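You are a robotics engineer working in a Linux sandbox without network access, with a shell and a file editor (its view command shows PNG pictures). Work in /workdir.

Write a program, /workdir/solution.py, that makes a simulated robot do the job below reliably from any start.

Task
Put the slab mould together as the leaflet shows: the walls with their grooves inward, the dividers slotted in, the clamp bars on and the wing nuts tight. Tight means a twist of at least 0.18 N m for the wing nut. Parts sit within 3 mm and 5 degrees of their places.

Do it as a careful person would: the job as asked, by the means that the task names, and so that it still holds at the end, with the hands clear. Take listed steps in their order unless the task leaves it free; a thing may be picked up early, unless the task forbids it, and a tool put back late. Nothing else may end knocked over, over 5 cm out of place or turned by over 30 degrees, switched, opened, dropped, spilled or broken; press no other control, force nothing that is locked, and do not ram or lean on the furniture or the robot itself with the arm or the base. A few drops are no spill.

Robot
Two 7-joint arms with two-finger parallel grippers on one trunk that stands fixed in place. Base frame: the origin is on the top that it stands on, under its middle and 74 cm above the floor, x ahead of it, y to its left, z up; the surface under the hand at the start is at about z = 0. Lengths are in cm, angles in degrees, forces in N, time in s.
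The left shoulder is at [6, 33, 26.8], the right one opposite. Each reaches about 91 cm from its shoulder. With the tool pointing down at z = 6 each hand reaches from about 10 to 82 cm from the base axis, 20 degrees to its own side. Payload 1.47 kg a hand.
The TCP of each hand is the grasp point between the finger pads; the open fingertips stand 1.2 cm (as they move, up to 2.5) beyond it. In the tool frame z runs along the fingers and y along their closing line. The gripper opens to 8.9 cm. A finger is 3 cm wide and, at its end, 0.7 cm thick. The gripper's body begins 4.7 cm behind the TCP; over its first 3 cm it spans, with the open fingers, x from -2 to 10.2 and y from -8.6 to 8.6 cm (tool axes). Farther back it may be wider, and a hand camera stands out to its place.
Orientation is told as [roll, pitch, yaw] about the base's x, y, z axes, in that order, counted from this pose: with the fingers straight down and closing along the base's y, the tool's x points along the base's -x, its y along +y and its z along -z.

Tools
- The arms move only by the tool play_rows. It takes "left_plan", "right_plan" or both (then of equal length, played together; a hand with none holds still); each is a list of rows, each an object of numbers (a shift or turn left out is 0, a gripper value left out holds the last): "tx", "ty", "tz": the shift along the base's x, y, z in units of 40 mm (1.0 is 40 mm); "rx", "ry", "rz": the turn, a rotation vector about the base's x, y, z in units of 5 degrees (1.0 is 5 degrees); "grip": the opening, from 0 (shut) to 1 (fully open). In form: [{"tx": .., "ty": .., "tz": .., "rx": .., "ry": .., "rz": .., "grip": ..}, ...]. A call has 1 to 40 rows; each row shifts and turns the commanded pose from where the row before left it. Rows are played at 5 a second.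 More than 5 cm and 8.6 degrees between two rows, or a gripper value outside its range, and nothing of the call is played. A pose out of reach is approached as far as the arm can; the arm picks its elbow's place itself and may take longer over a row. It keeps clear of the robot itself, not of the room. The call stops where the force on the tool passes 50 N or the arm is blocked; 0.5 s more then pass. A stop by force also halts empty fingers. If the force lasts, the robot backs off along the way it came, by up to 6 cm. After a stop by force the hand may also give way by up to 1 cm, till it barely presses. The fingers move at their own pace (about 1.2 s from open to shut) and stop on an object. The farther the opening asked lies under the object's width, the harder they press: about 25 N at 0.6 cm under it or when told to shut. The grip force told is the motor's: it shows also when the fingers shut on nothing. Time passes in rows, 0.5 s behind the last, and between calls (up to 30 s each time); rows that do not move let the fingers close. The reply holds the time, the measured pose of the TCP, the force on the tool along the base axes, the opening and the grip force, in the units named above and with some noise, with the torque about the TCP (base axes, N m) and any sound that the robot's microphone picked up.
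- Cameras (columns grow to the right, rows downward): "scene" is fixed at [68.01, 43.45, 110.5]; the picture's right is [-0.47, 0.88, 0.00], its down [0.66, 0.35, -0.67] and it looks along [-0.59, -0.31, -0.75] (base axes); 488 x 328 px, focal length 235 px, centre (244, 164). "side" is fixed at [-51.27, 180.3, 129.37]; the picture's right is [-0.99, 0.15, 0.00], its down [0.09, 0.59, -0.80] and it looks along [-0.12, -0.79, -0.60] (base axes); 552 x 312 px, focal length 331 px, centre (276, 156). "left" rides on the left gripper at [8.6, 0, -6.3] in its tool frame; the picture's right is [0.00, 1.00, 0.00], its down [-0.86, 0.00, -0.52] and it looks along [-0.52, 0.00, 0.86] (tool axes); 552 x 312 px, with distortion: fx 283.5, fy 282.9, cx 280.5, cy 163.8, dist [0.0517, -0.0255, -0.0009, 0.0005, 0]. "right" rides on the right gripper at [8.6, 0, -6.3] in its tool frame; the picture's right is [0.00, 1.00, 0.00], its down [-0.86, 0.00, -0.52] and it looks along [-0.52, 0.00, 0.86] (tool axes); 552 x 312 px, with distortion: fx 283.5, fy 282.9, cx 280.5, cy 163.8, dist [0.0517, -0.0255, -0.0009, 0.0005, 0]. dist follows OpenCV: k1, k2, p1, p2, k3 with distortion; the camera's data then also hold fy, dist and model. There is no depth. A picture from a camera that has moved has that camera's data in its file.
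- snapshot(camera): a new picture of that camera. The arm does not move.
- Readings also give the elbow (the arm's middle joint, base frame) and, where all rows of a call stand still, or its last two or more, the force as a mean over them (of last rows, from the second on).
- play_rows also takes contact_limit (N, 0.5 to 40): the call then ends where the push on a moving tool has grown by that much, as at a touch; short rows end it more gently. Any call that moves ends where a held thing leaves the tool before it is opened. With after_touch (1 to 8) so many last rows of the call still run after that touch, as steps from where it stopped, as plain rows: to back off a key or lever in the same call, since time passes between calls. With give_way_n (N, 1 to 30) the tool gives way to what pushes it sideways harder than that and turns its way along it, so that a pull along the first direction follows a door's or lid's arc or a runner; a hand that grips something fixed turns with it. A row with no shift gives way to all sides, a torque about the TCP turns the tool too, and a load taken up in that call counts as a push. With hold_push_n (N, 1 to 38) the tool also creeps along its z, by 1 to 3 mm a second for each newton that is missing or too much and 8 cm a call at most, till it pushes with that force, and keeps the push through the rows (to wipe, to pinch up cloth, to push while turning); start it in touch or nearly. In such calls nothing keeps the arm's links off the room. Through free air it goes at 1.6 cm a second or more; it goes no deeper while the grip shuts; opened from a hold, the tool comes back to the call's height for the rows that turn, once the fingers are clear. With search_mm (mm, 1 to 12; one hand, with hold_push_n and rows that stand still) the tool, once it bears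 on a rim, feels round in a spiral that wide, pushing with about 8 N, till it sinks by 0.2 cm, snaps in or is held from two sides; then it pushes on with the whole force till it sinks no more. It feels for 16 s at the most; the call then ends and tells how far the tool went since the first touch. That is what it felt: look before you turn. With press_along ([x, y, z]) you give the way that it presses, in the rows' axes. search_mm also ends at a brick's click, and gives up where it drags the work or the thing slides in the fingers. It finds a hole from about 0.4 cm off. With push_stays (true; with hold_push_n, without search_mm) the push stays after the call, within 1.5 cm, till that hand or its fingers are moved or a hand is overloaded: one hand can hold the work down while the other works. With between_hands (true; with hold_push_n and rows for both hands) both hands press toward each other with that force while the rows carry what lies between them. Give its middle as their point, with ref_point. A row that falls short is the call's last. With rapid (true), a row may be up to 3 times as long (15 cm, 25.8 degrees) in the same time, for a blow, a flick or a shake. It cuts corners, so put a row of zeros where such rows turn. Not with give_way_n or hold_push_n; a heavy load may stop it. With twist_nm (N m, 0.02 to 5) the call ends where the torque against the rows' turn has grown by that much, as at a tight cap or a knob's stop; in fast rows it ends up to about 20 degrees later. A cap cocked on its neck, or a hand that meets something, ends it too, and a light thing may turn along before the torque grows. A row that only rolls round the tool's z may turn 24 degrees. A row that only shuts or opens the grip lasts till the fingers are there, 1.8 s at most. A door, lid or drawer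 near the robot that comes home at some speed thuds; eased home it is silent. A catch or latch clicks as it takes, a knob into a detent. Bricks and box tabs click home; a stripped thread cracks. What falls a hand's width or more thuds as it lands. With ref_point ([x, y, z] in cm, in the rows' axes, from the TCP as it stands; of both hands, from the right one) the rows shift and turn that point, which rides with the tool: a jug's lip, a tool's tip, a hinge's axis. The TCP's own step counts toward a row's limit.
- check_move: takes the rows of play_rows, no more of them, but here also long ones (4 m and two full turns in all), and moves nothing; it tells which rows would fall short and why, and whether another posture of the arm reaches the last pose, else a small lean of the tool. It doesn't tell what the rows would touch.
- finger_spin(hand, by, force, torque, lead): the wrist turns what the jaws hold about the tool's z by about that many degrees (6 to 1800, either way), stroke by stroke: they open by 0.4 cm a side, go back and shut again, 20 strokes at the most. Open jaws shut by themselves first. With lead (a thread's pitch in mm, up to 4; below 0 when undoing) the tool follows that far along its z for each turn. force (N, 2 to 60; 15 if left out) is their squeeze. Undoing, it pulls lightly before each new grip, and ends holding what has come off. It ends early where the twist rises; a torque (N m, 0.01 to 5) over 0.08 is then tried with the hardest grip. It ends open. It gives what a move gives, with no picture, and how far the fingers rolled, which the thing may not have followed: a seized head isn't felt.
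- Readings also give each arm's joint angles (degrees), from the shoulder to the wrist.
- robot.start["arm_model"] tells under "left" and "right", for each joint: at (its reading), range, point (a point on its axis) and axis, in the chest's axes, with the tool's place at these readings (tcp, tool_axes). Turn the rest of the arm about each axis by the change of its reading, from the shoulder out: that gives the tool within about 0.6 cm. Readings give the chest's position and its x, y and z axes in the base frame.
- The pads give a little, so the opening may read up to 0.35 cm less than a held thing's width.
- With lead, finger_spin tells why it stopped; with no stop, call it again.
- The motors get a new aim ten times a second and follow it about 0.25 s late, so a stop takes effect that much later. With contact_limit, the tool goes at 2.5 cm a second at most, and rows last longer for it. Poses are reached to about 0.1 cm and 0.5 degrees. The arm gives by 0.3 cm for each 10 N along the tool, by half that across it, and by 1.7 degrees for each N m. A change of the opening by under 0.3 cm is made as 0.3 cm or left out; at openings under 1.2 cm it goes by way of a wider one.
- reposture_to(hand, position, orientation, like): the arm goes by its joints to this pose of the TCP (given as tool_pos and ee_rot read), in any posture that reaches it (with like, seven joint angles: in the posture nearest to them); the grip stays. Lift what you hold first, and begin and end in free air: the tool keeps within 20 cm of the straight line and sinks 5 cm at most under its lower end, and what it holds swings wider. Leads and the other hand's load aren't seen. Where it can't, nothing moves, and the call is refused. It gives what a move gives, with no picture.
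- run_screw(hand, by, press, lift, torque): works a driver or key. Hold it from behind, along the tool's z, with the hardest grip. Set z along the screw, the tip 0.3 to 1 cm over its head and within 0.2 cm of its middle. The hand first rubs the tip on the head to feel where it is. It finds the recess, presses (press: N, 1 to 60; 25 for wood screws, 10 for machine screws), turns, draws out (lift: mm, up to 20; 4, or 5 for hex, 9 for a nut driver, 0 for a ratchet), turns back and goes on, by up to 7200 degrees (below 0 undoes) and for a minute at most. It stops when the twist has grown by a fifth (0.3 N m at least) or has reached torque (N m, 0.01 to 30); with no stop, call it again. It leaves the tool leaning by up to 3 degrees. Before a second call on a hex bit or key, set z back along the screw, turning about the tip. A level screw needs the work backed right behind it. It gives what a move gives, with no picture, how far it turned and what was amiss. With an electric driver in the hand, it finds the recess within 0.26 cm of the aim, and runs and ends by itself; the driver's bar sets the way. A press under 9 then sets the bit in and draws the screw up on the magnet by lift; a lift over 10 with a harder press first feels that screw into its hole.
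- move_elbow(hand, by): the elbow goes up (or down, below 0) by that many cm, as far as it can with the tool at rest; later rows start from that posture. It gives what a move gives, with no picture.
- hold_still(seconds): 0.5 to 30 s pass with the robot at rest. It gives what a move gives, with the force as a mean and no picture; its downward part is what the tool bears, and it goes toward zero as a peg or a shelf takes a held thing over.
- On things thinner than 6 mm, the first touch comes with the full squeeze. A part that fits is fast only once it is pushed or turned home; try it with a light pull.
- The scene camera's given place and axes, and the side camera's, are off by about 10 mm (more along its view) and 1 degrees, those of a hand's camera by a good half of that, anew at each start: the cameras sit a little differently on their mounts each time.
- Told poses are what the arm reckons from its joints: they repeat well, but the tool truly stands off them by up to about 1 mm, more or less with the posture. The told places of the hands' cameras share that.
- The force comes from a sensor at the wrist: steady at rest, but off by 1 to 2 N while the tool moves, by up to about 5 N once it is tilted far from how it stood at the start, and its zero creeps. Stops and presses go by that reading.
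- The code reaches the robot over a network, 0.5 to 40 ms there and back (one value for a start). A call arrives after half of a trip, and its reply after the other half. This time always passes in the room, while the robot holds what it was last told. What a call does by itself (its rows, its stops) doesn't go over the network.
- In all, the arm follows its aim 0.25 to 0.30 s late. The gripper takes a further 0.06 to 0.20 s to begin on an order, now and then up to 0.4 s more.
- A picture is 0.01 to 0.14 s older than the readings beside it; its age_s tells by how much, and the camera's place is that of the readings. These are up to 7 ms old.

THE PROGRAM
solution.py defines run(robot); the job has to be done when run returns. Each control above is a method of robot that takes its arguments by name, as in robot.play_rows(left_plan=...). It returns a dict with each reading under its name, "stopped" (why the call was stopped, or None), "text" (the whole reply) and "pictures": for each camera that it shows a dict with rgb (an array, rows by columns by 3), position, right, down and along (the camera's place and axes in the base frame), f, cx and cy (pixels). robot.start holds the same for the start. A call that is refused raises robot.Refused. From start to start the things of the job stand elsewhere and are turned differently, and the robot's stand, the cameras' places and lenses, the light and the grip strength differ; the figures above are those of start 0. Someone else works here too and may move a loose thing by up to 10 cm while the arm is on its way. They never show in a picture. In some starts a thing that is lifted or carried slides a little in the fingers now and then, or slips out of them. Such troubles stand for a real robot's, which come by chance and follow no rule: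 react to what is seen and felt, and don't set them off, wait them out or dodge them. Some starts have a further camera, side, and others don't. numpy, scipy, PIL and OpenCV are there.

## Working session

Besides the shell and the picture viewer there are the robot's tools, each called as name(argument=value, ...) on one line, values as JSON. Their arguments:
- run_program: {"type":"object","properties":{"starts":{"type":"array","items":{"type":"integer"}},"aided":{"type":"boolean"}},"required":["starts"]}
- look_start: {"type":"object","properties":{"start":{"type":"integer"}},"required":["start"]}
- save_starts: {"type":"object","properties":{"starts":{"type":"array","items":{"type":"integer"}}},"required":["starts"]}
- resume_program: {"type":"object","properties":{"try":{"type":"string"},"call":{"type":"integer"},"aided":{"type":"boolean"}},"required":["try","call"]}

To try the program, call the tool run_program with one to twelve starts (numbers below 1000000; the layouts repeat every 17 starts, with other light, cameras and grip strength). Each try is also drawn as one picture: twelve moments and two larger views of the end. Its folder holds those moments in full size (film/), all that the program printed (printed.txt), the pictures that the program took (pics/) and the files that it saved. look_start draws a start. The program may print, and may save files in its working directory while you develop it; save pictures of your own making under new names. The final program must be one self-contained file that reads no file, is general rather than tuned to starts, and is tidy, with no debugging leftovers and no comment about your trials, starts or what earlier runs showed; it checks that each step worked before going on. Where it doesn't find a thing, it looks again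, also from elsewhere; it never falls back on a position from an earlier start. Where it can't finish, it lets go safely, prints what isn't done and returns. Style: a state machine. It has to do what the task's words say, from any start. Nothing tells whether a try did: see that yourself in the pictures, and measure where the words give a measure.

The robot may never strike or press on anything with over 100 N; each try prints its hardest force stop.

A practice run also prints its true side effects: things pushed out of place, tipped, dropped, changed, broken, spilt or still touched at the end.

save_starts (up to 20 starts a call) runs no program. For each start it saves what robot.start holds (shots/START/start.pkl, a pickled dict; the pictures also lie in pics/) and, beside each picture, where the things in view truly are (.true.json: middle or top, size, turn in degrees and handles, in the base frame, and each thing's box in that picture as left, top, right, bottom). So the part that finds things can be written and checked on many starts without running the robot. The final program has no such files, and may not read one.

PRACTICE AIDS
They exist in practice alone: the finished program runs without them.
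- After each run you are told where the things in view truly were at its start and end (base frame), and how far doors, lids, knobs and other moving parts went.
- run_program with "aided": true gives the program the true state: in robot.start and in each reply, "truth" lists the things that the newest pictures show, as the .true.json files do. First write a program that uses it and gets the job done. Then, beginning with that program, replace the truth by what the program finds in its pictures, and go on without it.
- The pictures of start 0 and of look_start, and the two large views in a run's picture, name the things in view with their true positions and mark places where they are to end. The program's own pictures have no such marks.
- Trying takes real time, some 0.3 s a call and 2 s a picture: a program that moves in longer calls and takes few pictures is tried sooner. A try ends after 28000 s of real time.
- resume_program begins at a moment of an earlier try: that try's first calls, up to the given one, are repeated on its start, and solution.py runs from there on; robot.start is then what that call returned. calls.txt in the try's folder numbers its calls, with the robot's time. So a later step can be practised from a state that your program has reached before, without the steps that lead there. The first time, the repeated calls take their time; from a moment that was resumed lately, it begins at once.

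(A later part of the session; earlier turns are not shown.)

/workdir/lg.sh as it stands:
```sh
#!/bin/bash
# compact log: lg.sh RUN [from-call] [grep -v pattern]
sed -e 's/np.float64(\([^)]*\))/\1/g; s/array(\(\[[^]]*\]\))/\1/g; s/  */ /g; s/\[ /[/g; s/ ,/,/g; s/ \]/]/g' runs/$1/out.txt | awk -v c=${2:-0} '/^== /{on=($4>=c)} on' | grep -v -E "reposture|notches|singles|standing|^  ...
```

```bash
cd /workdir && cat src/a_head.py src/b_boxes.py src/c_arm.py
```

```text
"""Assembles the slab mould: long walls, short walls, dividers, clamp bars and wing nuts.

Lengths are in cm and angles in degrees. The job runs as a state machine (class Job).
"""
import contextlib
import functools
import itertools
import math

import cv2
import numpy as np
from scipy.spatial.transform import Rotation

HANDS = ("left", "right")
X, Y, Z = np.eye(3)
TOOL_DOWN = np.diag([-1.0, 1.0, -1.0])


class Trouble(Exception):
    """A step did not work; the state machine decides how to go on."""


class NoWay(Trouble):
    """A hand cannot get to a pose, or the robot would not carry out a call."""


class MouldMoved(Trouble):
    """The mould is not where it was thought to be."""


class Turned(Trouble):
    """A part has turned in the fingers, which still hold it."""


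class Missing(Trouble):
    """A part is not where it was thought to be; it was last known near a point."""

    def __init__(self, text, kind, point):
        super().__init__(text)
        self.kind, self.point = kind, point


# ---------------------------------------------------------------- poses

def spin(vector):
    """Rotation matrix of a rotation vector in degrees."""
    return cv2.Rodrigues(np.radians(np.asarray(vector, float)))[0]


def spin_of(matrix):
    """Rotation vector in degrees of a rotation matrix."""
    return Rotation.from_matrix(matrix).as_rotvec(degrees=True)


def wrap(angle, period=360.0):
    return (angle + period / 2) % period - period / 2


def heading(vector):
    return math.degrees(math.atan2(vector[1], vector[0]))


def direction(angle):
    return np.array([math.cos(math.radians(angle)), math.sin(math.radians(angle)), 0.0])


def unit(vector):
    return vector / np.linalg.norm(vector)


class Pose:
    """A rigid placement: position p and axes R (as columns)."""

    def __init__(self, p=(0, 0, 0), R=None):
        self.p = np.array(p, float)
        self.R = np.eye(3) if R is None else np.array(R, float)

    def __matmul__(self, other):
        return Pose(self.p + self.R @ other.p, self.R @ other.R)

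    def __call__(self, points):
        return np.asarray(points, float) @ self.R.T + self.p

    def local(self, points):
        return (np.asarray(points, float) - self.p) @ self.R

    def inv(self):
        back = np.linalg.inv(self.R)
        return Pose(-back @ self.p, back)

    def moved(self, shift):
        return Pose(self.p + shift, self.R)

    def raised(self, height):
        return self.moved(height * Z)

    def backed(self, distance):
        """This pose, drawn back along its own z."""
        return self.moved(-distance * self.R[:, 2])

    def at_height(self, height):
        return self.raised(height - self.p[2])

    def turned(self, vector, about=None):
        """This pose turned by a rotation vector (outer axes) about a point."""
        about = self.p if about is None else np.asarray(about, float)
        turn = spin(vector)
        return Pose(about + turn @ (self.p - about), turn @ self.R)

    def gap(self, other):
        """Shift and turn (outer axes) that lead from this pose to the other."""
        return other.p - self.p, spin_of(other.R @ self.R.T)

    @property
    def yaw(self):
        return heading(self.R[:, 0])


def flat(x, y, z=0.0, yaw=0.0):
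    return Pose((x, y, z), spin(yaw * Z))


def tool_axes(yaw, pitch=0.0, roll=0.0):
    return spin(yaw * Z) @ spin(roll * X) @ spin(pitch * Y) @ TOOL_DOWN


# ---------------------------------------------------------------- boxes

class Boxes:
    """A set of boxes in any orientation; they stand for all that can hide or hit something."""

    def __init__(self, centres=(), axes=(), halves=()):
        self.centres = np.reshape(centres, (-1, 3)).astype(float)
        self.axes = np.reshape(axes, (-1, 3, 3)).astype(float)
        self.halves = np.reshape(halves, (-1, 3)).astype(float)

    @staticmethod
    def spanning(*spans):
        """Upright boxes, each given as (x0, x1, y0, y1, z0, z1)."""
        ends = np.reshape(spans, (-1, 3, 2))
        return Boxes(ends.mean(2), [np.eye(3)] * len(ends), np.abs(ends[..., 1] - ends[..., 0]) / 2)

    @staticmethod
    def rod(start, end, radius, overhang=0.0):
        along = unit(end - start)
        across = unit(np.cross(along, X if abs(along[2]) > 0.9 else Z))
        return Boxes((start + end) / 2, np.c_[along, across, np.cross(along, across)],
                     (np.linalg.norm(end - start) / 2 + overhang, radius, radius))

    @staticmethod
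    def column(x, y, radius, low, high):
        """A round column, as three boxes that make a hexagon."""
        return Boxes([(x, y, (low + high) / 2)] * 3, [spin(60 * turn * Z) for turn in range(3)],
                     [(radius, 0.58 * radius, (high - low) / 2)] * 3)

    def __add__(self, other):
        return Boxes(np.r_[self.centres, other.centres], np.r_[self.axes, other.axes],
                     np.r_[self.halves, other.halves])

    def placed(self, pose):
        return Boxes(pose(self.centres), pose.R @ self.axes, self.halves)

    def grown(self, margin):
        return Boxes(self.centres, self.axes, self.halves + margin)

    def above(self, height):
        """The boxes that reach over a height."""
        tall = self.corners()[..., 2].max(1) > height
        return Boxes(self.centres[tall], self.axes[tall], self.halves[tall])

    def corners(self):
        signs = np.array([(x, y, z) for x in (-1, 1) for y in (-1, 1) for z in (-1, 1)])
        return self.centres[:, None] + (signs * self.halves[:, None]) @ self.axes.transpose(0, 2, 1)

    def distance(self, other):
        """Lower bound of the gap between two sets (separating axes); below 0 they overlap."""
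        if not len(self.centres) or not len(other.centres):
            return math.inf
        between = other.centres[None] - self.centres[:, None]
        outside = np.maximum(np.abs(np.einsum("abi,bij->abj", between, other.axes)) - other.halves, 0)
        rough = np.linalg.norm(outside, axis=2)
        a, b = np.nonzero(rough - np.linalg.norm(self.halves, axis=1)[:, None] <= rough.min())
        ours, theirs = self.axes[a].transpose(0, 2, 1), other.axes[b].transpose(0, 2, 1)
        crossed = np.cross(ours[:, :, None], theirs[:, None]).reshape(-1, 9, 3)
        lengths = np.linalg.norm(crossed, axis=2, keepdims=True)
        tests = np.concatenate([ours, theirs, np.where(lengths > 1e-3, crossed / np.maximum(lengths, 1e-3), Z)], 1)
        apart = np.abs(tests @ between[a, b, :, None])
        apart -= np.abs(tests @ self.axes[a]) @ self.halves[a, :, None]
        apart -= np.abs(tests @ other.axes[b]) @ other.halves[b, :, None]
        return float(apart.max(1).min())

    def hide(self, points, eye, slack=0.0):
        """Which points lie behind a box as seen from the eye, by more than the slack."""
        rays = points - eye
        last = 1 - slack / np.linalg.norm(rays, axis=1)
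        hidden = np.zeros(len(points), bool)
        for centre, axes, half in zip(self.centres, self.axes, self.halves):
            start, way = (eye - centre) @ axes, rays @ axes + 1e-9
            low, high = (-half - start) / way, (half - start) / way
            enter, leave = np.minimum(low, high).max(1), np.maximum(low, high).min(1)
            hidden |= (enter < leave) & (enter > 0) & (enter < last)
        return hidden


def joined(sets):
    return sum(sets, Boxes())


BENCH = Boxes.spanning((-200, 200, -200, 200, -10, -0.25))

# ---------------------------------------------------------------- arms

FULL_OPEN = 8.87
CAMERA_AT = np.array([8.6, 0.0, -6.3])
CAMERA_SLANT = 31.2
CAMERA_ALONG = spin(-CAMERA_SLANT * Y) @ Z
LOST, BUMPED = "left the tool", "force"
FOLDED = 179.0  # with the elbow bent further than this, the arm has to swing it out sideways


def finger_reach(opening):
    """How far the fingertips stand beyond the TCP at this opening."""
    return float(np.interp(opening, [0, 1.3, 2.7, 4.0, 5.0, 6.2, 7.5, 8.87],
                           [2.47, 2.53, 2.52, 2.44, 2.32, 2.09, 1.73, 1.24]))


def finger_boxes(opening):
    tip, pad, spans = finger_reach(opening), opening / 2, []
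    for side in (1, -1):
        spans += [(-1.55, 1.55, side * pad, side * (pad + 0.7), tip - 5.0, tip),
                  (-1.0, 1.0, side * pad, side * (pad + 1.3), tip - 5.0, tip - 1.1),
                  (-1.7, 1.7, side * max(pad - 0.3, 0), side * (pad + 3.0), -4.7, tip - 4.3)]
    return Boxes.spanning(*spans)


def gripper_boxes(opening, body_margin=0.0):
    """The fingers, the gripper's body, and the camera on its bracket, in the tool's frame."""
    knuckle = 6.0 + 0.29 * opening
    body = Boxes.spanning((-1.9, 1.9, 0.9 - knuckle, knuckle - 0.9, -5.6, -4.7), (-2.1, 2.1, -knuckle, knuckle, -9.0, -5.6),
                          (-3.0, 3.0, -5.6, 5.6, -10.0, -7.0), (-3.8, 3.8, -5.6, 5.6, -17.0, -10.0))
    camera = Boxes(CAMERA_AT - 1.9 * CAMERA_ALONG, spin(-CAMERA_SLANT * Y), (1.35, 1.35, 1.35))
    bracket = Boxes.rod(np.array([3.0, 0, -12.0]), CAMERA_AT - 3.0 * CAMERA_ALONG, 0.7)
    return finger_boxes(opening) + (body + camera + bracket).grown(body_margin)


class Chain:
    """Kinematics of one arm."""

    def __init__(self, model, chest):
        self.zero = np.array(model["at"], float)
        self.limits = np.array(model["range"], float)
        self.points = chest(model["point"])
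        self.axes = np.array(model["axis"], float) @ chest.R.T
        self.axes /= np.linalg.norm(self.axes, axis=1)[:, None]
        axes = Rotation.from_matrix(np.array(model["tool_axes"], float).T).as_matrix()
        self.tool = chest @ Pose(model["tcp"], axes)
        self.shoulder = self.points[0]
        self.sense = np.sign(self.axes[0, 2])

    def frames(self, joints):
        """The tool's pose, and a point and the axis of every joint."""
        R, p = np.eye(3), np.zeros(3)
        points, axes = [], []
        for point, axis, angle in zip(self.points, self.axes, joints - self.zero):
            points.append(R @ point + p)
            axes.append(R @ axis)
            R = R @ spin(axis * angle)
            p = points[-1] - R @ point
        return Pose(p, R) @ self.tool, np.array(points), np.array(axes)

    def links(self, joints):
        """Boxes around the upper arm, the forearm and the wrist."""
        tool, points, _ = self.frames(joints)
        return (Boxes.rod(points[1], points[2], 8.0, 5.0) + Boxes.rod(points[3], points[4], 7.5, 5.0)
                + Boxes.rod(points[4], points[6], 5.5, 4.5) + Boxes.rod(points[6], tool(-16 * Z), 4.2))

    def solve(self, pose, loosely=False):
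        """Elbow-up joint angles for a tool pose, or None where it is out of reach."""
        azimuth = heading(pose.p - 25 * pose.R[:, 2] - self.shoulder)
        side = pose.R[:, 1]
        roll = (heading(side) - 90 - azimuth) % 360 if abs(side[2]) < 0.7 else \
            (heading(-pose.R[:, 0]) - azimuth) % 360
        joints = np.array([self.sense * azimuth, 0, 0, 115, 0, 65, self.sense * (180 - roll)])
        free = [0, 1, 3, 4, 5, 6]
        for _ in range(40):
            tool, points, axes = self.frames(joints)
            shift, turn = tool.gap(pose)
            error = np.r_[shift, 20 * np.radians(turn)]
            if np.linalg.norm(error) < 0.02:
                joints[6] = wrap(joints[6])
                return joints if loosely or self.margin(joints) > 0 else None
            jacobian = np.c_[np.cross(axes, tool.p - points), 20 * axes].T[:, free]
            step = np.degrees(jacobian.T @ np.linalg.solve(jacobian @ jacobian.T + 0.3 * np.eye(6), error))
            joints[free] += step * min(1.0, 20 / np.abs(step).max())
        return None

    def arc(self, first, last):
        """The tool's poses on the way from one set of joint angles to another, without the ends."""
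        distance = np.linalg.norm(self.frames(last)[0].p - self.frames(first)[0].p)
        count = math.ceil(max(np.abs(last - first).max() / 10, distance / 4, 1))
        return [self.frames(joints)[0] for joints in np.linspace(first, last, count + 1)[1:-1]]

    @staticmethod
    def folding(joints):
        """The bend of the elbow; a forearm that is rolled sideways comes nearer to the shoulder."""
        return joints[3] + 7 * abs(math.sin(math.radians(joints[4])))

    def margin(self, joints):
        """Degrees left to the nearest joint limit, to a stretched elbow or wrist, or to a fully folded elbow."""
        above = np.delete(self.limits[:, 1] - joints, 3)
        return min((joints - self.limits[:, 0]).min(), above.min(), joints[3] - 27, joints[5] - 3,
                   19 + 3 * (FOLDED - self.folding(joints)))


def row(shift=(0, 0, 0), turn=(0, 0, 0), opening=None):
    values = dict(zip(("tx", "ty", "tz", "rx", "ry", "rz"),
                      [float(v) / 4 for v in shift] + [float(v) / 5 for v in turn]))
    if opening is not None:
        values["grip"] = float(np.clip(opening / FULL_OPEN, 0, 1))
    return values


def rows_between(start, end, step=3.0, turn_step=7.5):
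    shift, turn = start.gap(end)
    count = max(1, math.ceil(max(np.linalg.norm(shift) / step, np.linalg.norm(turn) / turn_step)))
    return [row(shift / count, turn / count)] * count


def roll_rows(angle, step):
    """Rows that turn the tool about the vertical."""
    count = max(1, math.ceil(abs(angle) / step))
    return [row(turn=angle / count * Z)] * count


class Link:
    """The robot and its newest readings."""

    def __init__(self, robot):
        self.robot = robot
        self.reading = dict(robot.start)

    def call(self, name, **arguments):
        try:
            reply = getattr(self.robot, name)(**arguments)
        except self.robot.Refused as refusal:
            raise NoWay(f"{name} was refused: {refusal}") from None
        self.reading.update(reply)
        return reply


class Arm:
    """Moves of one hand."""

    def __init__(self, link, hand):
        self.link, self.hand = link, hand
        start = link.robot.start
        chest = Pose(start["chest position"], Rotation.from_matrix(np.array(start["chest axes"]).T).as_matrix())
        self.chain = Chain(start["arm_model"][hand], chest)
        column = functools.partial(Boxes.column, *self.chain.shoulder[:2])
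        self.stem = column(6.4, 0, 1.5) + column(5.0, 0, 33)
        self.pedestal = self.stem + column(7.5, 15, 33)
        self.held, self.held_width = None, 0.0
        self.balked = self.wary = False
        self.eye = Eye()

    def read(self, name):
        return np.array(self.link.reading[f"{self.hand}_{name}"], float)

    @property
    def pose(self):
        turn = Rotation.from_euler("xyz", self.read("ee_rot"), degrees=True).as_matrix()
        return Pose(self.read("tool_pos"), turn @ TOOL_DOWN)

    @property
    def opening(self):
        return float(self.read("gripper_width"))

    @property
    def hand_boxes(self):
        """The gripper and what it holds, in the tool's frame."""
        return gripper_boxes(self.opening) + (self.held.boxes if self.held else Boxes())

    def boxes(self, margin=0.0):
        """The whole arm as it stands now, with a margin round its links."""
        links = self.chain.links(self.read("joint angles")).grown(margin)
        return self.pedestal + links + self.hand_boxes.placed(self.pose)

    def check_hold(self, stopped=None):
        if self.held and (self.opening < min(0.2, self.held_width / 2) or LOST in (stopped or "")):
            kind, self.held = self.held.kind, None
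            raise Missing(f"the {kind.name} slipped out of the {self.hand} hand", kind, self.pose.p)
        if self.held and self.opening < 0.75 * self.held_width - 0.1:
            self.held_width = self.opening
            raise Turned(f"the {self.held.kind.name} has turned in the {self.hand} hand")

    def play(self, rows, **options):
        """Plays rows; returns why they were stopped, or None."""
        for first in range(0, len(rows), 40):
            stopped = self.link.call("play_rows", **{f"{self.hand}_plan": rows[first:first + 40]}, **options)["stopped"]
            self.check_hold(stopped)
            if stopped:
                return stopped
        return None

    def line(self, goal, step=3.0):
        """A straight move through free air."""
        self.follow([goal], step)

    def follow(self, path, step=3.0):
        """Moves through a list of poses in free air; an arm that has once met something there goes by feel.

        It tries once more after a near miss, and where a thing that was only touched was taken for a lost one.
        """
        for _ in range(2):
            rows = [each for start, end in zip([self.pose] + path, path) for each in rows_between(start, end, step)]
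            stopped = self.play(rows + [row()], **({"contact_limit": 15} if self.wary else {})) or ""
            shift, turn = map(np.linalg.norm, self.pose.gap(path[-1]))
            if not stopped and shift < 0.6 and turn < 2:
                return
            if BUMPED in stopped and LOST not in stopped:
                self.wary = True
                raise Trouble(f"the {self.hand} hand met something on its way")
            if not stopped and shift < 2:
                path = path[-1:]
            elif LOST not in stopped:
                break
        raise NoWay(f"the {self.hand} hand did not arrive: {stopped or 'it fell short'}")

    def straighten(self):
        """Brings the elbow back over the arm where it has wandered off sideways without need."""
        plain = self.chain.solve(self.pose)
        if plain is not None and self.chain.folding(plain) < FOLDED:
            elbows = [self.chain.frames(joints)[1][2:4] for joints in (plain, self.read("joint angles"))]
            if np.linalg.norm(elbows[0] - elbows[1], axis=1).max() > 4:
                with contextlib.suppress(NoWay):
                    self.reposture(self.pose)

    def reposture(self, goal):
        """Goes to a pose by the joints, into the elbow-up posture."""
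        joints = self.chain.solve(goal)
        if joints is None:
            raise NoWay(f"a pose is out of the {self.hand} hand's reach")
        angles = Rotation.from_matrix(goal.R @ TOOL_DOWN).as_euler("xyz", degrees=True)
        self.link.call("reposture_to", hand=self.hand, position=goal.p.tolist(),
                       orientation=angles.tolist(), like=joints.tolist())
        self.check_hold()

    def set_opening(self, opening):
        self.held = None
        self.play([row(opening=opening), row()])
        return self.opening

    def shut(self):
        """Shuts the fingers; returns the width of what they hold."""
        self.play([row(opening=0), row()])
        return self.opening

    def release(self, opening, distance=7):
        """Opens the fingers and draws them back."""
        self.set_opening(opening)
        self.line(self.pose.backed(distance))

    def take(self, thing):
        """Notes a thing as held; the pads have centred it and turned it square to them."""
        pose = self.pose.inv() @ thing.pose
        side = max(np.r_[pose.R.T, -pose.R.T], key=lambda axis: axis[1])
        pose = pose.turned(np.degrees(np.cross(side, Y)), about=2 * Z)
        self.held = Thing(thing.kind, pose.moved(-pose(thing.kind.middle)[1] * Y))
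        self.held_width = self.opening

    @property
    def load(self):
        """The held part where it is in the room."""
        return Thing(self.held.kind, self.pose @ self.held.pose)

    def holding(self, pose):
        """The tool's pose that brings the held part to a pose."""
        return pose @ self.held.pose.inv()

    def wrench(self):
        """Force and torque on the tool at rest."""
        self.play([row()] * 3)
        return self.read("contact_force"), self.read("wrist_torque")

    def twist(self, count):
        """The torque about the vertical on the tool at rest, as the mean of some readings."""
        readings = []
        for _ in range(count):
            self.play([row()])
            readings.append(self.read("wrist_torque")[2])
        return np.mean(readings)

    def feel(self, shift, limit=3.0, step=0.15):
        """Moves until the tool touches something; tells whether it did."""
        shift = np.asarray(shift, float)
        count = max(1, math.ceil(np.linalg.norm(shift) / step))
        return self.play([row(shift / count)] * count, contact_limit=limit) is not None

    def settle(self, goal, reach=0.03, turn=0.09, tilt=0.13):
        """Brings the tool very near a pose.

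        The arm comes to rest up to half a control step from its aim, and differently after each
        little excursion; so it makes excursions until the reading is good.
        """
        stages = ((lambda s, t: np.linalg.norm(t[:2]) < tilt, np.zeros(3), goal.R @ [0.9, 0.9, 0]),
                  (lambda s, t: abs(t[2]) < turn, np.zeros(3), 1.3 * Z),
                  (lambda s, t: np.linalg.norm(s[:2]) < reach and abs(s[2]) < 0.08, 0.5 * Z, np.zeros(3)))
        for stage, (good, away, twist) in enumerate(stages):
            for attempt in range(14):
                shift, angles = self.pose.gap(goal)
                if good(shift, angles):
                    break
                gain = 1.0 if attempt == 0 else 0.45
                angles = angles * ([1, 1, 1], [0, 0, 1], [0, 0, 0])[stage]
                lift = away if stage else 0.3 * Z
                self.play([row(lift + gain * shift, twist + gain * angles), row(-lift, -twist), row()])


def looking_at(point, distance, yaw, slant):
    """The tool pose from which the hand camera looks at a point, so many degrees off the vertical."""
    R = tool_axes(yaw, CAMERA_SLANT - slant)
    return Pose(np.asarray(point, float) - R @ (CAMERA_AT + distance * CAMERA_ALONG), R)
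```

```bash
cd /workdir && W=230 ./lg.sh 038_start74 1300 | head -150
```

```text
== search_near call 1300 real 0 clock 2615.4 shot 0
 truth [([31.0, -3.8, 3.2], -103.0, 102), ([22.3, 6.4, 9.3], 57.0, 0), ([43.5, -12.5, 9.3], -4.0, 0), ([44.3, 5.5, 9.3], 85.0, 0)]
 brass [(0.48, [31.2, -4.1, 3.2]), (0.22, [22.5, 3.9, 3.2]), (0.19, [22.0, -8.8, 3.2]), (0.19, [27.7, 8.2, 3.2]), (0.18, [22.0, -5.1, 3.2])]
 nut? q 0.75 [31.228 -4.075 3.2] [30.971 -3.863 3.209] 2
 nut? q 0.19 [26.228 8.425 8.5] [25.051 8.599 4.743] 2
 nut? q 0.23 [27.978 -3.075 8.5] [27.621 -2.911 9.225] 4
 nut? q 0.58 [30.971 -3.863 3.209] [30.861 -3.775 3.448] 5
 find wing nut [30.978 -3.825 2.] [([30.861, -3.775, 3.448], [-0.098, 0.907, -0.41])]
== choose call 1319 real 22 clock 2645.1 shot 7
 plan wing nut [30.861 -3.775 3.448] [('left', [-0.397, 3.51, -0.015], [0.098, -0.907, 0.41], 2.4, None, 0)] [] None
== hover call 1319 real 25 clock 2645.1 shot 7
 refit nut q 0.83 1 ([-0.008, -0.007, -0.], [0., 0., -0.116])
 relocated [30.899 -3.781 3.426] [0.037 0.019 -0.009] [1.591 -1.178 2.285]
== reach_down call 1332 real 44 clock 2677.4 shot 8
 down False ([-0.054, -0.03, 0.285], [-0.083, 0.114, 0.178])
== push_part call 1334 real 47 clock 2682.2 shot 8
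 pushed True [-2.943 0.583 0.] [-2.656 0.53 -0.375] [0.8 -0.5 3.8] 
 TROUBLE the wing nut had to be pushed free
== search_near call 1337 real 57 clock 2687.9 shot 8
 truth [([28.3, -3.3, 3.2], -103.0, 102), ([22.3, 6.4, 9.3], 57.0, 0), ([43.5, -12.5, 9.3], -4.0, 0), ([44.3, 5.5, 9.3], 85.0, 0)]
 brass [(0.51, [28.7, -3.4, 3.2]), (0.23, [22.2, 4.3, 3.2]), (0.19, [43.0, -11.4, 3.2]), (0.18, [27.5, 8.3, 3.2]), (0.17, [39.7, 7.8, 8.5])]
 nut? q 0.71 [28.706 -3.448 3.2] [28.248 -3.317 3.134] 3
 nut? q 0.30 [21.956 -7.698 3.2] [23.172 -7.412 4.185] 2
 nut? q 0.31 [21.956 -5.198 3.2] [23.279 -4.967 4.036] 2
 nut? q 0.26 [24.956 -2.948 8.5] [24.891 -3.091 7.134] 4
 nut? q 0.25 [40.956 -9.698 8.5] [41.181 -9.224 7.386] 2
 find wing nut [27.956 -3.198 2.] [([28.248, -3.317, 3.134], [-0.087, 0.908, -0.411])]
== choose call 1357 real 84 clock 2730.0 shot 12
 plan wing nut [28.248 -3.317 3.134] [('left', [-0.37, 3.053, -1.016], [0.087, -0.908, 0.411], 2.4, None, 0)] [] None
== hover call 1357 real 87 clock 2730.0 shot 12
 refit nut q 0.85 1 ([0.041, 0.044, 0.], [0., -0., -0.052])
 relocated [28.309 -3.253 3.121] [0.06 0.047 -0.019] [0.846 0.199 -0.67]
== reach_down call 1368 real 107 clock 2765.0 shot 13
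 down True ([0.02, 0.043, 0.053], [0.316, -0.003, -0.441])
 again ([0.02, 0.053, 0.053], [0.221, -0.034, -0.341]) [-0.6 -0.8 0.3]
== push_part call 1372 real 116 clock 2772.2 shot 13
 pushed True [-1.121 0.997 0.] [-0.94 0.847 0.037] [1.2 -1.6 4.6] 
 TROUBLE the wing nut had to be pushed free
== search_near call 1375 real 125 clock 2777.0 shot 13
 truth [([27.6, -2.4, 3.2], -103.0, 102), ([22.3, 6.4, 9.3], 57.0, 0), ([43.5, -12.5, 9.3], -4.0, 0), ([44.3, 5.5, 9.3], 85.0, 0)]
 brass [(0.52, [27.9, -2.5, 3.2]), (0.24, [22.2, 4.2, 3.2]), (0.2, [38.9, 8.0, 8.5]), (0.19, [27.4, 8.2, 3.2]), (0.17, [21.9, -8.8, 3.2])]
 nut? q 0.60 [27.938 -2.507 3.2] [27.474 -2.495 3.184] 4
 nut? q 0.30 [21.938 -8.757 3.2] [23.281 -8.381 4.353] 2
 nut? q 0.28 [40.688 -9.507 8.5] [41.369 -9.491 6.818] 2
 nut? q 0.31 [21.938 -4.257 3.2] [23.43 -4.047 4.075] 2
 nut? q 0.38 [40.438 2.243 8.5] [40.492 2.328 7.252] 2
 nut? q 0.30 [22.188 -2.007 3.2] [23.494 -1.9 4.29] 2
 nut? q 0.10 [24.938 8.743 8.5] [24.724 7.51 7.162] 4
 find wing nut [27.188 -2.257 2.] [([27.474, -2.495, 3.184], [0.054, 0.918, -0.394])]
== choose call 1394 real 153 clock 2816.9 shot 17
 plan wing nut [27.474 -2.495 3.184] [('left', [0.129, 3.069, -0.945], [-0.054, -0.918, 0.394], 2.3, None, 0)] [] None
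== hover call 1394 real 155 clock 2816.9 shot 17
 refit nut q 0.73 1 ([0.021, 0.009, 0.], [0., -0., 0.009])
 relocated [27.487 -2.468 3.149] [0.023 0.024 -0.059] [0.492 1.365 0.029]
== reach_down call 1405 real 177 clock 2852.0 shot 18
 down True ([-0.116, -0.016, 0.048], [0., 0., 0.181])
 again ([-0.126, -0.016, 0.058], [-0.026, -0.097, 0.181]) [-0.7 -0.4 0.4]
== push_part call 1409 real 186 clock 2859.3 shot 18
 pushed True [1.448 -0.391 0.] [1.546 -0.404 -0.158] [-0.1 -0.1 2.4] 
 TROUBLE the wing nut had to be pushed free
== search_near call 1412 real 194 clock 2864.0 shot 18
 truth [([28.0, -2.6, 3.2], -113.0, 102), ([22.3, 6.4, 9.3], 57.0, 0), ([43.5, -12.5, 9.3], -4.0, 0), ([44.3, 5.5, 9.3], 85.0, 0)]
 brass [(0.51, [28.2, -2.9, 3.2]), (0.22, [22.2, 4.1, 3.2]), (0.2, [27.4, 8.1, 3.2]), (0.17, [21.9, -8.1, 3.2]), (0.16, [29.7, 8.4, 3.2])]
 nut? q 0.65 [28.185 -2.859 3.2] [27.933 -2.654 3.197] 4
 nut? q 0.31 [21.935 -8.109 3.2] [23.083 -7.055 4.731] 2
 nut? q 0.28 [41.185 -9.609 8.5] [41.4 -9.131 7.191] 2
 nut? q 0.27 [24.935 -2.359 8.5] [24.624 -2.293 6.38] 4
 nut? q 0.28 [22.185 -2.109 3.2] [23.204 -1.627 4.134] 2
 nut? q 0.31 [21.935 -5.609 3.2] [23.194 -5.255 4.256] 2
 nut? q 0.10 [25.935 -13.859 8.5] [26.884 -13.396 6.745] 3
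 nut? q 0.11 [25.435 8.641 8.5] [24.472 7.416 7.718] 3
 find wing nut [28.935 -2.859 2.] [([27.933, -2.654, 3.197], [0.048, 0.907, -0.419])]
== choose call 1430 real 220 clock 2903.1 shot 22
 plan wing nut [27.933 -2.654 3.197] [('left', [0.415, 3.25, -0.527], [-0.048, -0.907, 0.419], 3.9, None, 0)] [] None
== hover call 1430 real 223 clock 2903.1 shot 22
 refit nut q 0.91 1 ([0.035, 0.049, -0.], [-0., 0., -0.064])
 relocated [27.994 -2.547 3.176] [0.089 0.139 -0.052] [-0.941 2.336 1.625]
== reach_down call 1442 real 245 clock 2939.2 shot 23
 down True ([-0.01, 0.074, 0.113], [-0.21, 0.076, -0.159])
 again ([0., 0.044, 0.113], [-0.21, 0.076, -0.159]) [-0.4 -0.7 0.4]
== push_part call 1446 real 253 clock 2946.6 shot 23
 pushed True [-1.232 -0.856 0.] [-1.27 -0.894 -0.253] [-0.3 -0.5 2.7] 
 TROUBLE the wing nut had to be pushed free
== search_near call 1449 real 261 clock 2951.6 shot 23
 truth [([27.8, -2.4, 3.2], -113.0, 102), ([22.3, 6.4, 9.3], 57.0, 0), ([43.5, -12.5, 9.3], -4.0, 0), ([44.3, 5.5, 9.3], 85.0, 0)]
 brass [(0.51, [28.0, -2.7, 3.2]), (0.22, [38.5, 7.8, 8.5]), (0.22, [22.3, 4.3, 3.2]), (0.19, [40.0, 2.3, 8.5]), (0.18, [22.0, -9.2, 3.2])]
 nut? q 0.63 [28.012 -2.653 3.2] [27.731 -2.473 3.201] 4
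 nut? q 0.38 [40.012 2.347 8.5] [40.337 2.589 7.203] 2
 nut? q 0.30 [22.012 -9.153 3.2] [23.238 -8.699 4.372] 2
 nut? q 0.31 [41.762 -9.403 8.5] [41.486 -8.719 6.784] 2
 nut? q 0.31 [22.012 -6.653 3.2] [23.325 -6.525 3.882] 2
 nut? q 0.31 [22.012 -3.653 3.2] [23.486 -3.666 3.821] 2
 nut? q 0.08 [25.762 -13.903 8.5] [26.714 -13.715 6.12] 3
 find wing nut [26.762 -3.403 2.] [([27.731, -2.473, 3.201], [0.072, 0.91, -0.408])]
== choose call 1468 real 288 clock 2991.6 shot 27
 plan wing nut [27.731 -2.473 3.201] [('left', [0.85, 3.138, -0.718], [-0.072, -0.91, 0.408], 5.0, None, 0)] [] None
== hover call 1468 real 291 clock 2991.6 shot 27
 refit nut q 0.80 1 ([0.018, 0.007, -0.], [-0., 0., -0.072])
 relocated [27.752 -2.461 3.166] [0.022 0.01 -0.037] [-0.709 0.42 -0.478]
== reach_down call 1479 real 313 clock 3026.6 shot 28
 down True ([-0.012, 0.066, 0.115], [0.139, -0.025, -0.395])
 again ([-0.022, 0.066, 0.115], [0.139, -0.025, -0.395]) [-0.7 0.1 0.6]
== push_part call 1483 real 322 clock 3033.8 shot 28
 pushed True [1.363 -0.627 0.] [1.392 -0.686 -0.315] [0. -0.5 1.] 
 TROUBLE the wing nut had to be pushed free
== search_near call 1486 real 331 clock 3038.5 shot 28
 truth [([27.3, -2.0, 3.2], -95.0, 102), ([22.3, 6.4, 9.3], 57.0, 0), ([43.5, -12.5, 9.3], -4.0, 0), ([44.3, 5.5, 9.3], 85.0, 0)]
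 brass [(0.5, [27.6, -2.1, 3.2]), (0.23, [22.4, 3.9, 3.2]), (0.21, [27.6, 8.2, 3.2]), (0.17, [21.9, -8.6, 3.2]), (0.16, [22.1, -3.8, 3.2])]
 nut? q 0.69 [27.615 -2.088 3.2] [27.247 -1.995 3.082] 3
 nut? q 0.31 [21.865 -8.588 3.2] [23.089 -8.028 4.657] 2
 nut? q 0.31 [22.115 -3.838 3.2] [23.214 -3.585 4.281] 2
 nut? q 0.26 [24.615 -1.838 8.5] [24.516 -1.767 6.923] 4
 nut? q 0.37 [25.365 8.662 8.5] [23.161 7.285 7.943] 3
 nut? q 0.04 [26.365 -14.088 8.5] [27.174 -12.661 7.733] 3
 find wing nut [29.115 -3.088 2.] [([27.247, -1.995, 3.082], [0.066, 0.922, -0.382])]
== choose call 1504 real 358 clock 3077.8 shot 32
 plan wing nut [27.247 -1.995 3.082] [('left', [0.316, 3.075, -0.94], [-0.066, -0.922, 0.382], 5.4, None, 0)] [] None
== hover call 1504 real 361 clock 3077.8 shot 32
 refit nut q 0.68 1 ([0.097, 0.022, -0.], [-0., 0., 0.083])
 relocated [27.356 -1.98 3.03] [0.103 -0.032 -0.044] [0.486 -0.503 -2.615]
== reach_down call 1515 real 383 clock 3112.8 shot 33
 down True ([0.035, -0.021, -0.065], [0.263, -0.103, 0.083])
 again ([0.005, 0.019, -0.065], [0.263, -0.103, 0.083]) [-0.3 -0.2 0.3]
== push_part call 1519 real 391 clock 3119.8 shot 33
 pushed True [1.247 -0.834 0.] [1.295 -0.899 -0.045] [0.2 -0.8 2.] 
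 TROUBLE the wing nut had to be pushed free
== search_near call 1522 real 400 clock 3124.6 shot 33
 truth [([27.0, -2.1, 3.2], -84.0, 102), ([22.3, 6.4, 9.3], 57.0, 0), ([43.5, -12.5, 9.3], -4.0, 0), ([44.3, 5.5, 9.3], 85.0, 0)]
 brass [(0.49, [27.4, -2.1, 3.2]), (0.23, [22.4, 4.2, 3.2]), (0.2, [27.6, 8.2, 3.2]), (0.17, [21.9, -9.1, 3.2]), (0.16, [29.9, 8.4, 3.2])]
 nut? q 0.61 [27.353 -2.064 3.2] [26.836 -2.213 3.099] 3
 nut? q 0.31 [21.853 -9.064 3.2] [23.135 -8.517 4.488] 2
 nut? q 0.31 [21.853 -6.564 3.2] [23.141 -6.032 4.431] 2
 nut? q 0.31 [22.103 -4.314 3.2] [23.238 -4.224 4.238] 2
 nut? q 0.27 [41.103 -9.564 8.5] [41.372 -8.934 7.118] 2
 nut? q 0.07 [26.103 -14.064 8.5] [26.878 -13.624 6.389] 3
 find wing nut [28.603 -2.814 2.] [([26.836, -2.213, 3.099], [0.043, 0.923, -0.381])]
== choose call 1541 real 428 clock 3164.9 shot 37
 plan wing nut [26.836 -2.213 3.099] [('left', [-0.197, 3.291, -0.437], [-0.043, -0.923, 0.381], 6.0, None, 0)] [] None
== hover call 1541 real 431 clock 3164.9 shot 37
 refit nut q 0.86 1 ([0.017, 0.027, -0.], [-0., 0., -0.064])
 relocated [26.921 -2.137 3.169] [0.08 0.107 0.075] [-0.798 -0.339 1.462]
== reach_down call 1553 real 453 clock 3200.7 shot 38
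 down True ([0.023, -0.007, 0.056], [-0.177, -0.137, -0.225])
 again ([0.003, 0.023, 0.066], [-0.177, -0.137, -0.225]) [-0.6 -0.2 0.3]
== push_part call 1557 real 462 clock 3207.5 shot 38
 pushed True [1.334 -0.685 0.] [1.287 -0.683 -0.116] [-1.5 -0.2 3.5] 
 TROUBLE the wing nut had to be pushed free
== search_near call 1560 real 471 clock 3212.3 shot 38
 truth [([27.3, -2.1, 3.2], -80.0, 102), ([22.3, 6.4, 9.3], 57.0, 0), ([43.5, -12.5, 9.3], -4.0, 0), ([44.3, 5.5, 9.3], 85.0, 0)]
 brass [(0.5, [27.5, -2.1, 3.2]), (0.23, [22.3, 4.2, 3.2]), (0.2, [27.5, 8.2, 3.2]), (0.17, [21.8, -8.8, 3.2]), (0.16, [29.8, 8.4, 3.2])]
```

```bash
cd /workdir && cat src/ga_grips.py
```

```text
# ---------------------------------------------------------------- grips

class Grip:
    """A way to hold a part: the tool's pose in the part's frame, the width held and the opening before.

    A low grip needs the fingertips just above what the part lies on.
    """

    def __init__(self, pose, width, opening, cost, low=False, symmetry=Pose()):
        self.pose, self.width, self.opening, self.cost, self.low = pose, width, opening, cost, low
        self.symmetry = symmetry

    def mirrored(self, symmetry):
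        return Grip(symmetry @ self.pose, self.width, self.opening, self.cost, self.low, symmetry)

    @property
    def askew(self):
        """Whether the pads meet the part at a slant."""
        return np.abs(self.pose.R[:, 1]).max() < 0.99

    def fits(self, width):
        return max(self.width - 0.4, 0.15) < width < self.width + 0.35

    def leaves_room_for(self, other):
        """Whether a second hand can hold the part at the same time, and come and go."""
        if self.pose.R[:, 2] @ other.pose.R[:, 2] < -0.75:
            return False
        ours, theirs = (joined(gripper_boxes(grip.opening).placed(grip.pose.backed(back)) for back in (0, 4))
                        for grip in (self, other))
        return ours.distance(theirs) > 0.45


def side_grips(kind, quarters, offsets, leans, narrow=False):
    """Grips from the long sides of a part, off its middle toward the camera, with the tool's pitch and roll.

    Narrow grips need less room: they have less play and don't reach as deep.
    """
    grips = []
    for quarter, yaw, offset, (pitch, roll) in itertools.product(quarters, (0, 180), offsets, leans):
        width, height = (kind.height, kind.width) if quarter % 180 else (kind.width, kind.height)
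        R = tool_axes(yaw, pitch, roll)
        slope, corner = abs(R[2, 1]), 1.5 * abs(R[2, 0])
        bite = min(1.6, 0.42 * height) + slope * width / 2 if roll else height - min(0.2, height / 4)
        depth = min(1.2 if narrow else 2.7, bite - corner)
        if depth > 0.15 * height:
            held = min(depth, height)
            opening = width + slope * held + (0.6 if narrow else 1.0 if roll else 1.5)
            tip = (height / 2 - depth) * Z - offset * direction(yaw) + (held / 2 - depth) * R[1, 2] / R[2, 2] * Y
            pose = Pose(kind.middle, spin(quarter * X)) @ Pose(tip, R).backed(finger_reach(width))
            cost = abs(pitch) / 8 + (pitch < 0) + abs(roll) / (3 if width > height else 5) + abs(offset - offsets[0]) / 3
            grips.append(Grip(pose, width, opening, cost + 3 * narrow, low=height < 1 or roll != 0))
    return grips


def nut_grips(nut, twists, pitches, offsets, lift=0.12, play=1.0):
    """Grips from above on a nut as it lies; without a twist the fingers close on the ends of its wings.

    Leaning fingers take it with their low corners, and then hold the hub better than the wings.
    """
    points, hub, grips = nut.pose(NUT_POINTS), nut.pose(0.7 * Z), []
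    for twist, pitch, offset in itertools.product(twists, pitches, offsets):
        yaw = nut.pose.yaw + 90 + twist
        R, shift = tool_axes(yaw, pitch), (offset - np.clip(0.035 * pitch, -1.15, 1.15)) * direction(yaw)
        tip = Pose(hub + shift, R).at_height(max(points[:, 2].min(), -0.1) + lift + 1.5 * abs(R[2, 0]))
        x, y, z = tip.local(points).T
        between = y[z < max(0.35, z.min() + 1)]
        ends, depth = (between.min(), between.max()), np.where(np.abs(x) < 1.4, -z, 0)
        bite, width = min(depth[np.abs(y - end) < 0.13].max() for end in ends), np.ptp(ends)
        cost = abs(offset) / 2 + (pitch / 16) ** 2 * (1.5 if abs(wrap(twist, 180)) < 35 else 1)
        cost += 10 * max(0, 0.45 - bite) + 2 * lift + 6 * (1 - play)
        if bite > 0.15:
            tool = tip.moved(np.mean(ends) * R[:, 1]).backed(finger_reach(width))
            grips.append(Grip(nut.pose.inv() @ tool, width, width + play, cost, low=True))
    return grips


def pushing_grips(thing, way):
    """Places for shut fingertips just behind a part, from which they can push it one way; they may lean for reach."""
    corners, fingers, across, grips = thing.boxes.corners(), finger_boxes(0), np.cross(Z, way), []
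    behind = thing.middle + (((corners - thing.middle) @ way).min() - 2.6) * way
    for aside, height, turn, lean in itertools.product((0, 1.5, -1.5), (0.2, 1.1, 2.2), range(0, 360, 90), (0, 20, 35)):
        tool = Pose(behind + aside * across, spin(lean * across) @ tool_axes(heading(way) + turn)).backed(finger_reach(0))
        tool = tool.raised(corners[..., 2].min() + height - fingers.placed(tool).corners()[..., 2].min())
        tool = tool.moved((fingers.placed(tool).distance(thing.boxes) - 0.5) * way)
        if fingers.placed(tool.moved(1.5 * way)).distance(thing.boxes) < -0.35 * thing.kind.size.min():
            grips.append(Grip(thing.pose.inv() @ tool, 0, 0, abs(aside) + height + lean / 20))
    return grips


def dragging_grips(thing):
    """Places for shut fingertips on top of a part, from which they can drag it; on a nut they cover its highest point."""
    fingers, grips = finger_boxes(0), []
    if thing.kind is NUT:
        points = thing.pose(NUT_POINTS)
        spots = [points[points[:, 2] > points[:, 2].max() - 0.1].mean(0)]
        asides = list(itertools.product((0, 0.6, -0.6, 1.1, -1.1), (0, 0.35, -0.35)))
    else:
        spots, asides = [thing.middle + share * thing.kind.length * thing.pose.R[:, 0] for share in (0, 0.25, -0.25)], [(0, 0)]
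    for spot, (x, y), turn, pitch in itertools.product(spots, asides, range(0, 360, 30), (0, 20, -20)):
        R = tool_axes(thing.pose.yaw + turn, pitch)
        tool = (Pose(spot, R) @ Pose((x + 0.05 * pitch, y, -finger_reach(0)))).raised(4)
        for _ in range(3):
            tool = tool.raised(-fingers.placed(tool).distance(thing.boxes))
        height = tool(finger_reach(0) * Z)[2] - spot[2]
        cost = 1 + height + abs(x) + 3 * abs(y) + abs(pitch) / 20 + np.linalg.norm((spot - thing.middle)[:2]) / 8
        grips.append(Grip(thing.pose.inv() @ tool, 0, 0, cost, low=True))
    return grips


SEATING_GRIPS = {kind: side_grips(kind, [0], offsets, [(pitch, 0) for pitch in (0, 12, -12, 24)]) for kind, offsets in (
    (LONG_WALL, (1.6, 4.0)), (SHORT_WALL, (1.5, 4.0)), (TWO_SLOT, (1.5, 4.0)), (ONE_SLOT, (2.4, 4.5)), (BAR, (4.6, 7.0)))}
SEATING_GRIPS[NUT] = [Grip(Pose(1.3 * Z, TOOL_DOWN).backed(finger_reach(NUT.width)), NUT.width, 1.5, 0.0)]
RAIL_GRIPS = [Grip(Pose((0, side * RAIL_AT, PLATE_TOP + 0.2), tool_axes(yaw)).backed(finger_reach(RAIL_WIDTH)),
                   RAIL_WIDTH, RAIL_WIDTH + 0.65, 0.0) for side in (1, -1) for yaw in (0, 180)]
RIGHTING_GRIPS = [Grip(Pose((x, 0, 3.6), tool_axes(yaw)).backed(finger_reach(5.4)), LONG_WALL.width, 5.4, abs(x))
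                  for x in (0, 5.7, -5.7) for yaw in (0, 180)]


def passing_grips(kind, leans, narrow=False):
    """Grips from all sides and all along a part, for a hand that only passes it on."""
    far, end = kind.length / 2 - 2.2, kind.length / 2 - 0.3
    return side_grips(kind, range(0, 360, 90), (3.5, far, 0, -3.5, -far, end, -end), leans, narrow)


# ---------------------------------------------------------------- planning

SLIDE = 4.0


class Hold:
    """One hand's share in moving a part. The hand that seats it has a place, and the turn that the part gets there."""

    def __init__(self, arm, grip, cost, place=None, turn=0):
        self.arm, self.grip, self.cost, self.place, self.turn = arm, grip, cost, place, turn

    def mirrored(self, symmetry):
        return Hold(self.arm, self.grip.mirrored(symmetry), self.cost, self.place, self.turn)


class Plan:
    """How a part gets to its place: the holds, and its poses where two hands meet.

    A plan with a spot only lays the part down again, with the tool at that pose; one with a push only shifts it.
    """

    def __init__(self, thing, holds, meetings=(), spot=None, push=None):
        self.thing, self.holds, self.meetings = thing, list(holds), list(meetings)
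        self.spot, self.push = spot, push
        self.misses = self.troubles = 0


def cheapest_first(holds):
    return sorted((hold for hold in holds if hold.cost < math.inf), key=lambda hold: hold.cost)


class Planner:
    """Chooses hands and grips."""

    def __init__(self, room):
        self.room = room
        self.failed_picks = []

    def picks(self, thing, grips, count=50):
        """About the cheapest holds in which the hands can take a part where it lies."""
        def cost(grip):
            pose = poses[grip]
            gaps = [(np.linalg.norm(pose.p - other.p), (pose.R * other.R).sum()) for other in self.failed_picks]
            failures = sum(3 if shift < 1.2 and likeness > 2.9 else shift < 2.5 for shift, likeness in gaps)
            return grip.cost + failures + 6 * (1 + pose.R[2, 2])

        def has_room(grip):
            """Whether the fingers meet nothing else, neither open nor as they shut."""
            return all(finger_boxes(opening).placed(poses[grip]).distance(around) >= least
                       for opening, least in ((grip.opening, 0.1), (grip.width, -0.2)))

        poses, around = {grip: thing.pose @ grip.pose for grip in grips}, self.room.scene([thing])
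        free = filter(has_room, sorted((grip for grip in grips if poses[grip].R[2, 2] < -0.5), key=cost))
        holds = (Hold(arm, grip, cost(grip) + self.room.effort(arm, poses[grip], grip.opening, thing))
                 for grip in itertools.islice(free, 250 + 25 * count) for arm in self.room.arms)
        return cheapest_first(itertools.islice((hold for hold in holds if hold.cost < math.inf), count))

    def puts(self, places, thing=None):
        """All the holds with which a part can be seated in one of the places."""
        @functools.cache
        def effort(arm, grip, place, turn):
            opening, approach = (STROKE_OPENING, STROKE_LIFT) if place.kind is NUT else (grip.opening, 7)
            return self.room.effort(arm, self.room.mould.target(place, turn) @ grip.pose, opening, thing, approach)

        return cheapest_first(
            Hold(arm, grip, grip.cost + max(effort(arm, grip, place, (turn + more) % 360) for more in place.sweep), place, turn)
            for arm in self.room.arms for place in places for grip in SEATING_GRIPS[place.kind] for turn in place.turns)

    def by_caution(self, attempt, *arguments):
        """What an attempt gives with caution; or else when it may go near a joint's limit or where other work may stand."""
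        self.room.cautious = True
        result = attempt(*arguments)
        if not result:
            self.room.cautious = False
            result = attempt(*arguments)
        return result

    def plan(self, places, things):
        """The simplest plan that brings one of the things to one of the places, or None."""
        puts, direct = self.puts(places), []
        for thing in things:
            thing.relabel()
            for pick in self.picks(thing, SEATING_GRIPS[thing.kind]):
                direct += [(pick.cost + put.cost - pick.grip.cost, Plan(thing, [put])) for put in puts
                           if put.arm is pick.arm and put.grip is pick.grip]
        if direct or not puts:
            return min(direct, key=lambda each: each[0], default=(0, None))[1]
        ways = (self.pass_nut, self.set_aside) if things[0].kind is NUT else (self.pass_once, self.pass_twice)
        return next(filter(None, (way(thing, puts) for way in ways for thing in things)), None)

    def relay(self, thing, chains, tries=12):
        """A plan for the cheapest chain of holds whose hands can meet."""
        chains = (chain for chain in sorted(chains, key=lambda chain: sum(hold.cost for hold in chain))
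                  if all(giver.grip.leaves_room_for(taker.grip) for giver, taker in zip(chain, chain[1:])))
        meeting = functools.cache(lambda giver, taker: self.meeting(thing, giver, taker))
        for chain in itertools.islice(chains, tries):
            if all(meeting(*pair) for pair in zip(chain, chain[1:])):
                return Plan(thing, chain, [meeting(*pair) for pair in zip(chain, chain[1:])])
        return None

    @staticmethod
    def takers(puts):
        """For each hand and grip its best put, on every side of the part that is alike."""
        best = {(put.arm, put.grip): put for put in puts[::-1]}
        return [put.mirrored(symmetry) for put in best.values() for symmetry in put.place.kind.symmetries]

    def any_picks(self, thing, count=50):
        """Holds on a part however it can be had; in a narrow spot they have less play or keep the fingertips higher."""
        if thing.kind is NUT:
            leans, offsets = (0, 14, -14, 23, -23, 30, -30, 38, -36, 46), (0, 0.5, -0.5, 1, -1)
            grips = [grip for lift, play in itertools.product((0.12, 0.5, 0.95), (1.0, 0.4))
                     for grip in nut_grips(thing, range(0, 360, 15), leans, offsets, lift, play)]
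        else:
            leans = list(itertools.product((0, 24, -24, 45), (0, 8, -8, 14, -14, 20, -20, 28, -28)))
            grips = passing_grips(thing.kind, leans) + passing_grips(thing.kind, leans, narrow=True)
        return self.picks(thing, grips, count)[:16]

    def pass_once(self, thing, puts, picks=None):
        pairs = itertools.product(self.any_picks(thing) if picks is None else picks, self.takers(puts))
        return self.relay(thing, [(pick, put) for pick, put in pairs if pick.arm is not put.arm])

    def pass_twice(self, thing, puts, picks=None):
        between = [Hold(arm, grip, grip.cost) for arm in self.room.arms for grip in passing_grips(thing.kind, [(0, 0)])]
        chains = []
        for pick in picks or self.any_picks(thing)[:6]:
            seconds = [hold for hold in between if hold.arm is not pick.arm and pick.grip.leaves_room_for(hold.grip)]
            chains += [(pick, second, put) for second in seconds for put in self.takers(puts)
                       if put.arm is pick.arm and put.grip.cost < 2]
        return self.relay(thing, chains, 24)

    def pass_nut(self, nut, puts):
        return self.pass_once(nut, puts, self.picks(nut, nut_grips(nut, (0, 180), (0, 12, -12), (0, 0.5, -0.5, 0.9, -0.9))))

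    def set_aside(self, nut, _):
        """A plan that takes a nut however it can be had, and lays it down again."""
        plans = (Plan(nut, [pick], spot=self.laying_pose(pick.arm, nut)) for pick in self.any_picks(nut)[:3])
        return next((plan for plan in plans if plan.spot), None)

    def laying_pose(self, layer, thing):
        """The pose in which a hand lays a part down where either hand can take it from all sides; None if there is none."""
        options, around = [], self.room.scene([thing])
        for spot in self.room.free_spots:
            poses = [Pose(spot + 0.1 * Z, tool_axes(yaw)).backed(finger_reach(0)) for yaw in range(0, 360, 30)]
            efforts = {arm: np.array([self.room.effort(arm, pose, 5.0, thing) for pose in poses]) for arm in self.room.arms}
            cost = sum(min(9, each.reshape(2, -1).min(0).max()) for each in efforts.values())
            cost += np.linalg.norm(spot - thing.middle) / 15
            for effort, pose in zip(efforts[layer], poses):
                if thing.kind is not NUT:
                    pose = pose.moved((spot - (pose @ layer.held.pose)(thing.kind.middle)) * [1, 1, 0])
                    while layer.held.boxes.placed(pose).distance(around) < 0.1:
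                        pose = pose.raised(0.5)
                    effort = self.room.effort(layer, pose, 6.0, thing) + 3 * layer.held.boxes.placed(pose).corners()[..., 2].min()
                options += [(cost + effort, pose)] if effort < math.inf else []
        return min(options, key=lambda each: each[0], default=(0, None))[1]

    def push_free(self, thing):
        """A plan that pushes or drags a part to where there is more room to get at it, or None."""
        around, options = self.room.scene([thing]), []
        least, standing = min(0, thing.boxes.distance(around)) - 0.4, around.above(thing.middle[2])
        start, distances = thing.pose, (1.5, 3, 5) if thing.kind is NUT else (4, 7, 10)
        for turn, distance in itertools.product(range(0, 360, 30 if thing.kind is NUT else 45), distances):
            way = direction(start.yaw + turn)
            if min(thing.boxes.placed(Pose(step * way)).distance(around) for step in np.arange(distance, 0, -0.5)) > least:
                thing.pose = start.moved(distance * way)
                grips = (nut_grips(thing, range(0, 360, 30), [0], [0]) if thing.kind is NUT else
                         passing_grips(thing.kind, [(0, 0), (0, 14), (0, -14), (24, 0)]))
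                cost = min([12] + [pick.cost for pick in self.picks(thing, grips, 2)]) + distance / 4
                options.append((cost - min(4, thing.boxes.distance(standing)) + self.room.chance.random(), way, distance))
                thing.pose = start
        drags = dragging_grips(thing)
        for _, way, distance in sorted(options, key=lambda option: option[0]):
            for hold in self.picks(thing, pushing_grips(thing, way) + drags):
                tool, shift = start @ hold.grip.pose, (distance + (0 if hold.grip.low else 0.5)) * way
                if all(self.room.effort(hold.arm, tool.moved(share * shift), 0, thing) < math.inf for share in (1, 0.7, 0.35)):
                    return Plan(thing, [hold], push=shift)
        return None

    def best_slide(self):
        """The shift of the empty base that leaves the fewest places out of both hands' reach."""
        base, best = self.room.mould.base, (math.inf, None)
        start, around = base.pose, self.room.fixtures + joined(thing.boxes for thing in self.room.loose)
        for way in np.zeros(3), Y, -Y, X, -X:
            base.pose = start @ Pose(SLIDE * way)
            if best[0] > 0 and (not way.any() or base.boxes.distance(around) > 0.5):
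                count = sum(not self.puts([place]) for place in self.room.mould.places)
                best = min(best, (count, base.pose.p - start.p), key=lambda each: each[0])
        base.pose = start
        return best[1]

    def meeting(self, thing, giver, taker):
        """A pose of a part in which both hands can hold it, low and not over the mould; None if there is none."""
        first, second = giver.grip.pose, taker.grip.pose
        up = -unit(first.R[:, 2] + second.R[:, 2])
        side = unit(np.cross(up, first(-20 * Z) - second(-20 * Z)))
        upright = Pose((first.p + second.p) / 2, np.c_[np.cross(side, up), side, up]).inv()
        facing = heading(giver.arm.chain.shoulder - taker.arm.chain.shoulder)
        mould = self.room.mould.base.pose.p

        def awkwardness(option):
            x, y, z, swing = option
            over_mould = max(0, 21 - math.hypot(x - mould[0], y - mould[1]))
            return z / 8 + abs(swing) / 60 + over_mould / 4 + np.linalg.norm((x, y) - thing.middle[:2]) / 40

        @functools.cache
        def clear(arm):
            return self.room.obstacles(arm, [thing], other_arm=False)

        options = itertools.product((24, 32, 40), range(-28, 29, 8), (11, 17, 25), (0, 25, -25, 50, -50, 80, -80))
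        for x, y, z, swing in sorted(options, key=awkwardness):
            pose = flat(x, y, z, facing + swing) @ upright
            if thing.kind.boxes.placed(pose).distance(clear(giver.arm)) < 3:
                continue
            bodies = []
            for hold in (giver, taker):
                tool, hand = pose @ hold.grip.pose, gripper_boxes(hold.grip.opening)
                if any(self.room.gap(hold.arm, via, hand, clear(hold.arm), 17) < 2.5 for via in (tool, tool.backed(7))):
                    break
                bodies.append((hold.arm.chain.links(hold.arm.chain.solve(tool)), hand.placed(tool)))
            else:
                (links, hand), (other_links, other_hand) = bodies
                if min(links.distance(other_links + other_hand), hand.distance(other_links)) > 2:
                    return pose
        return None
```

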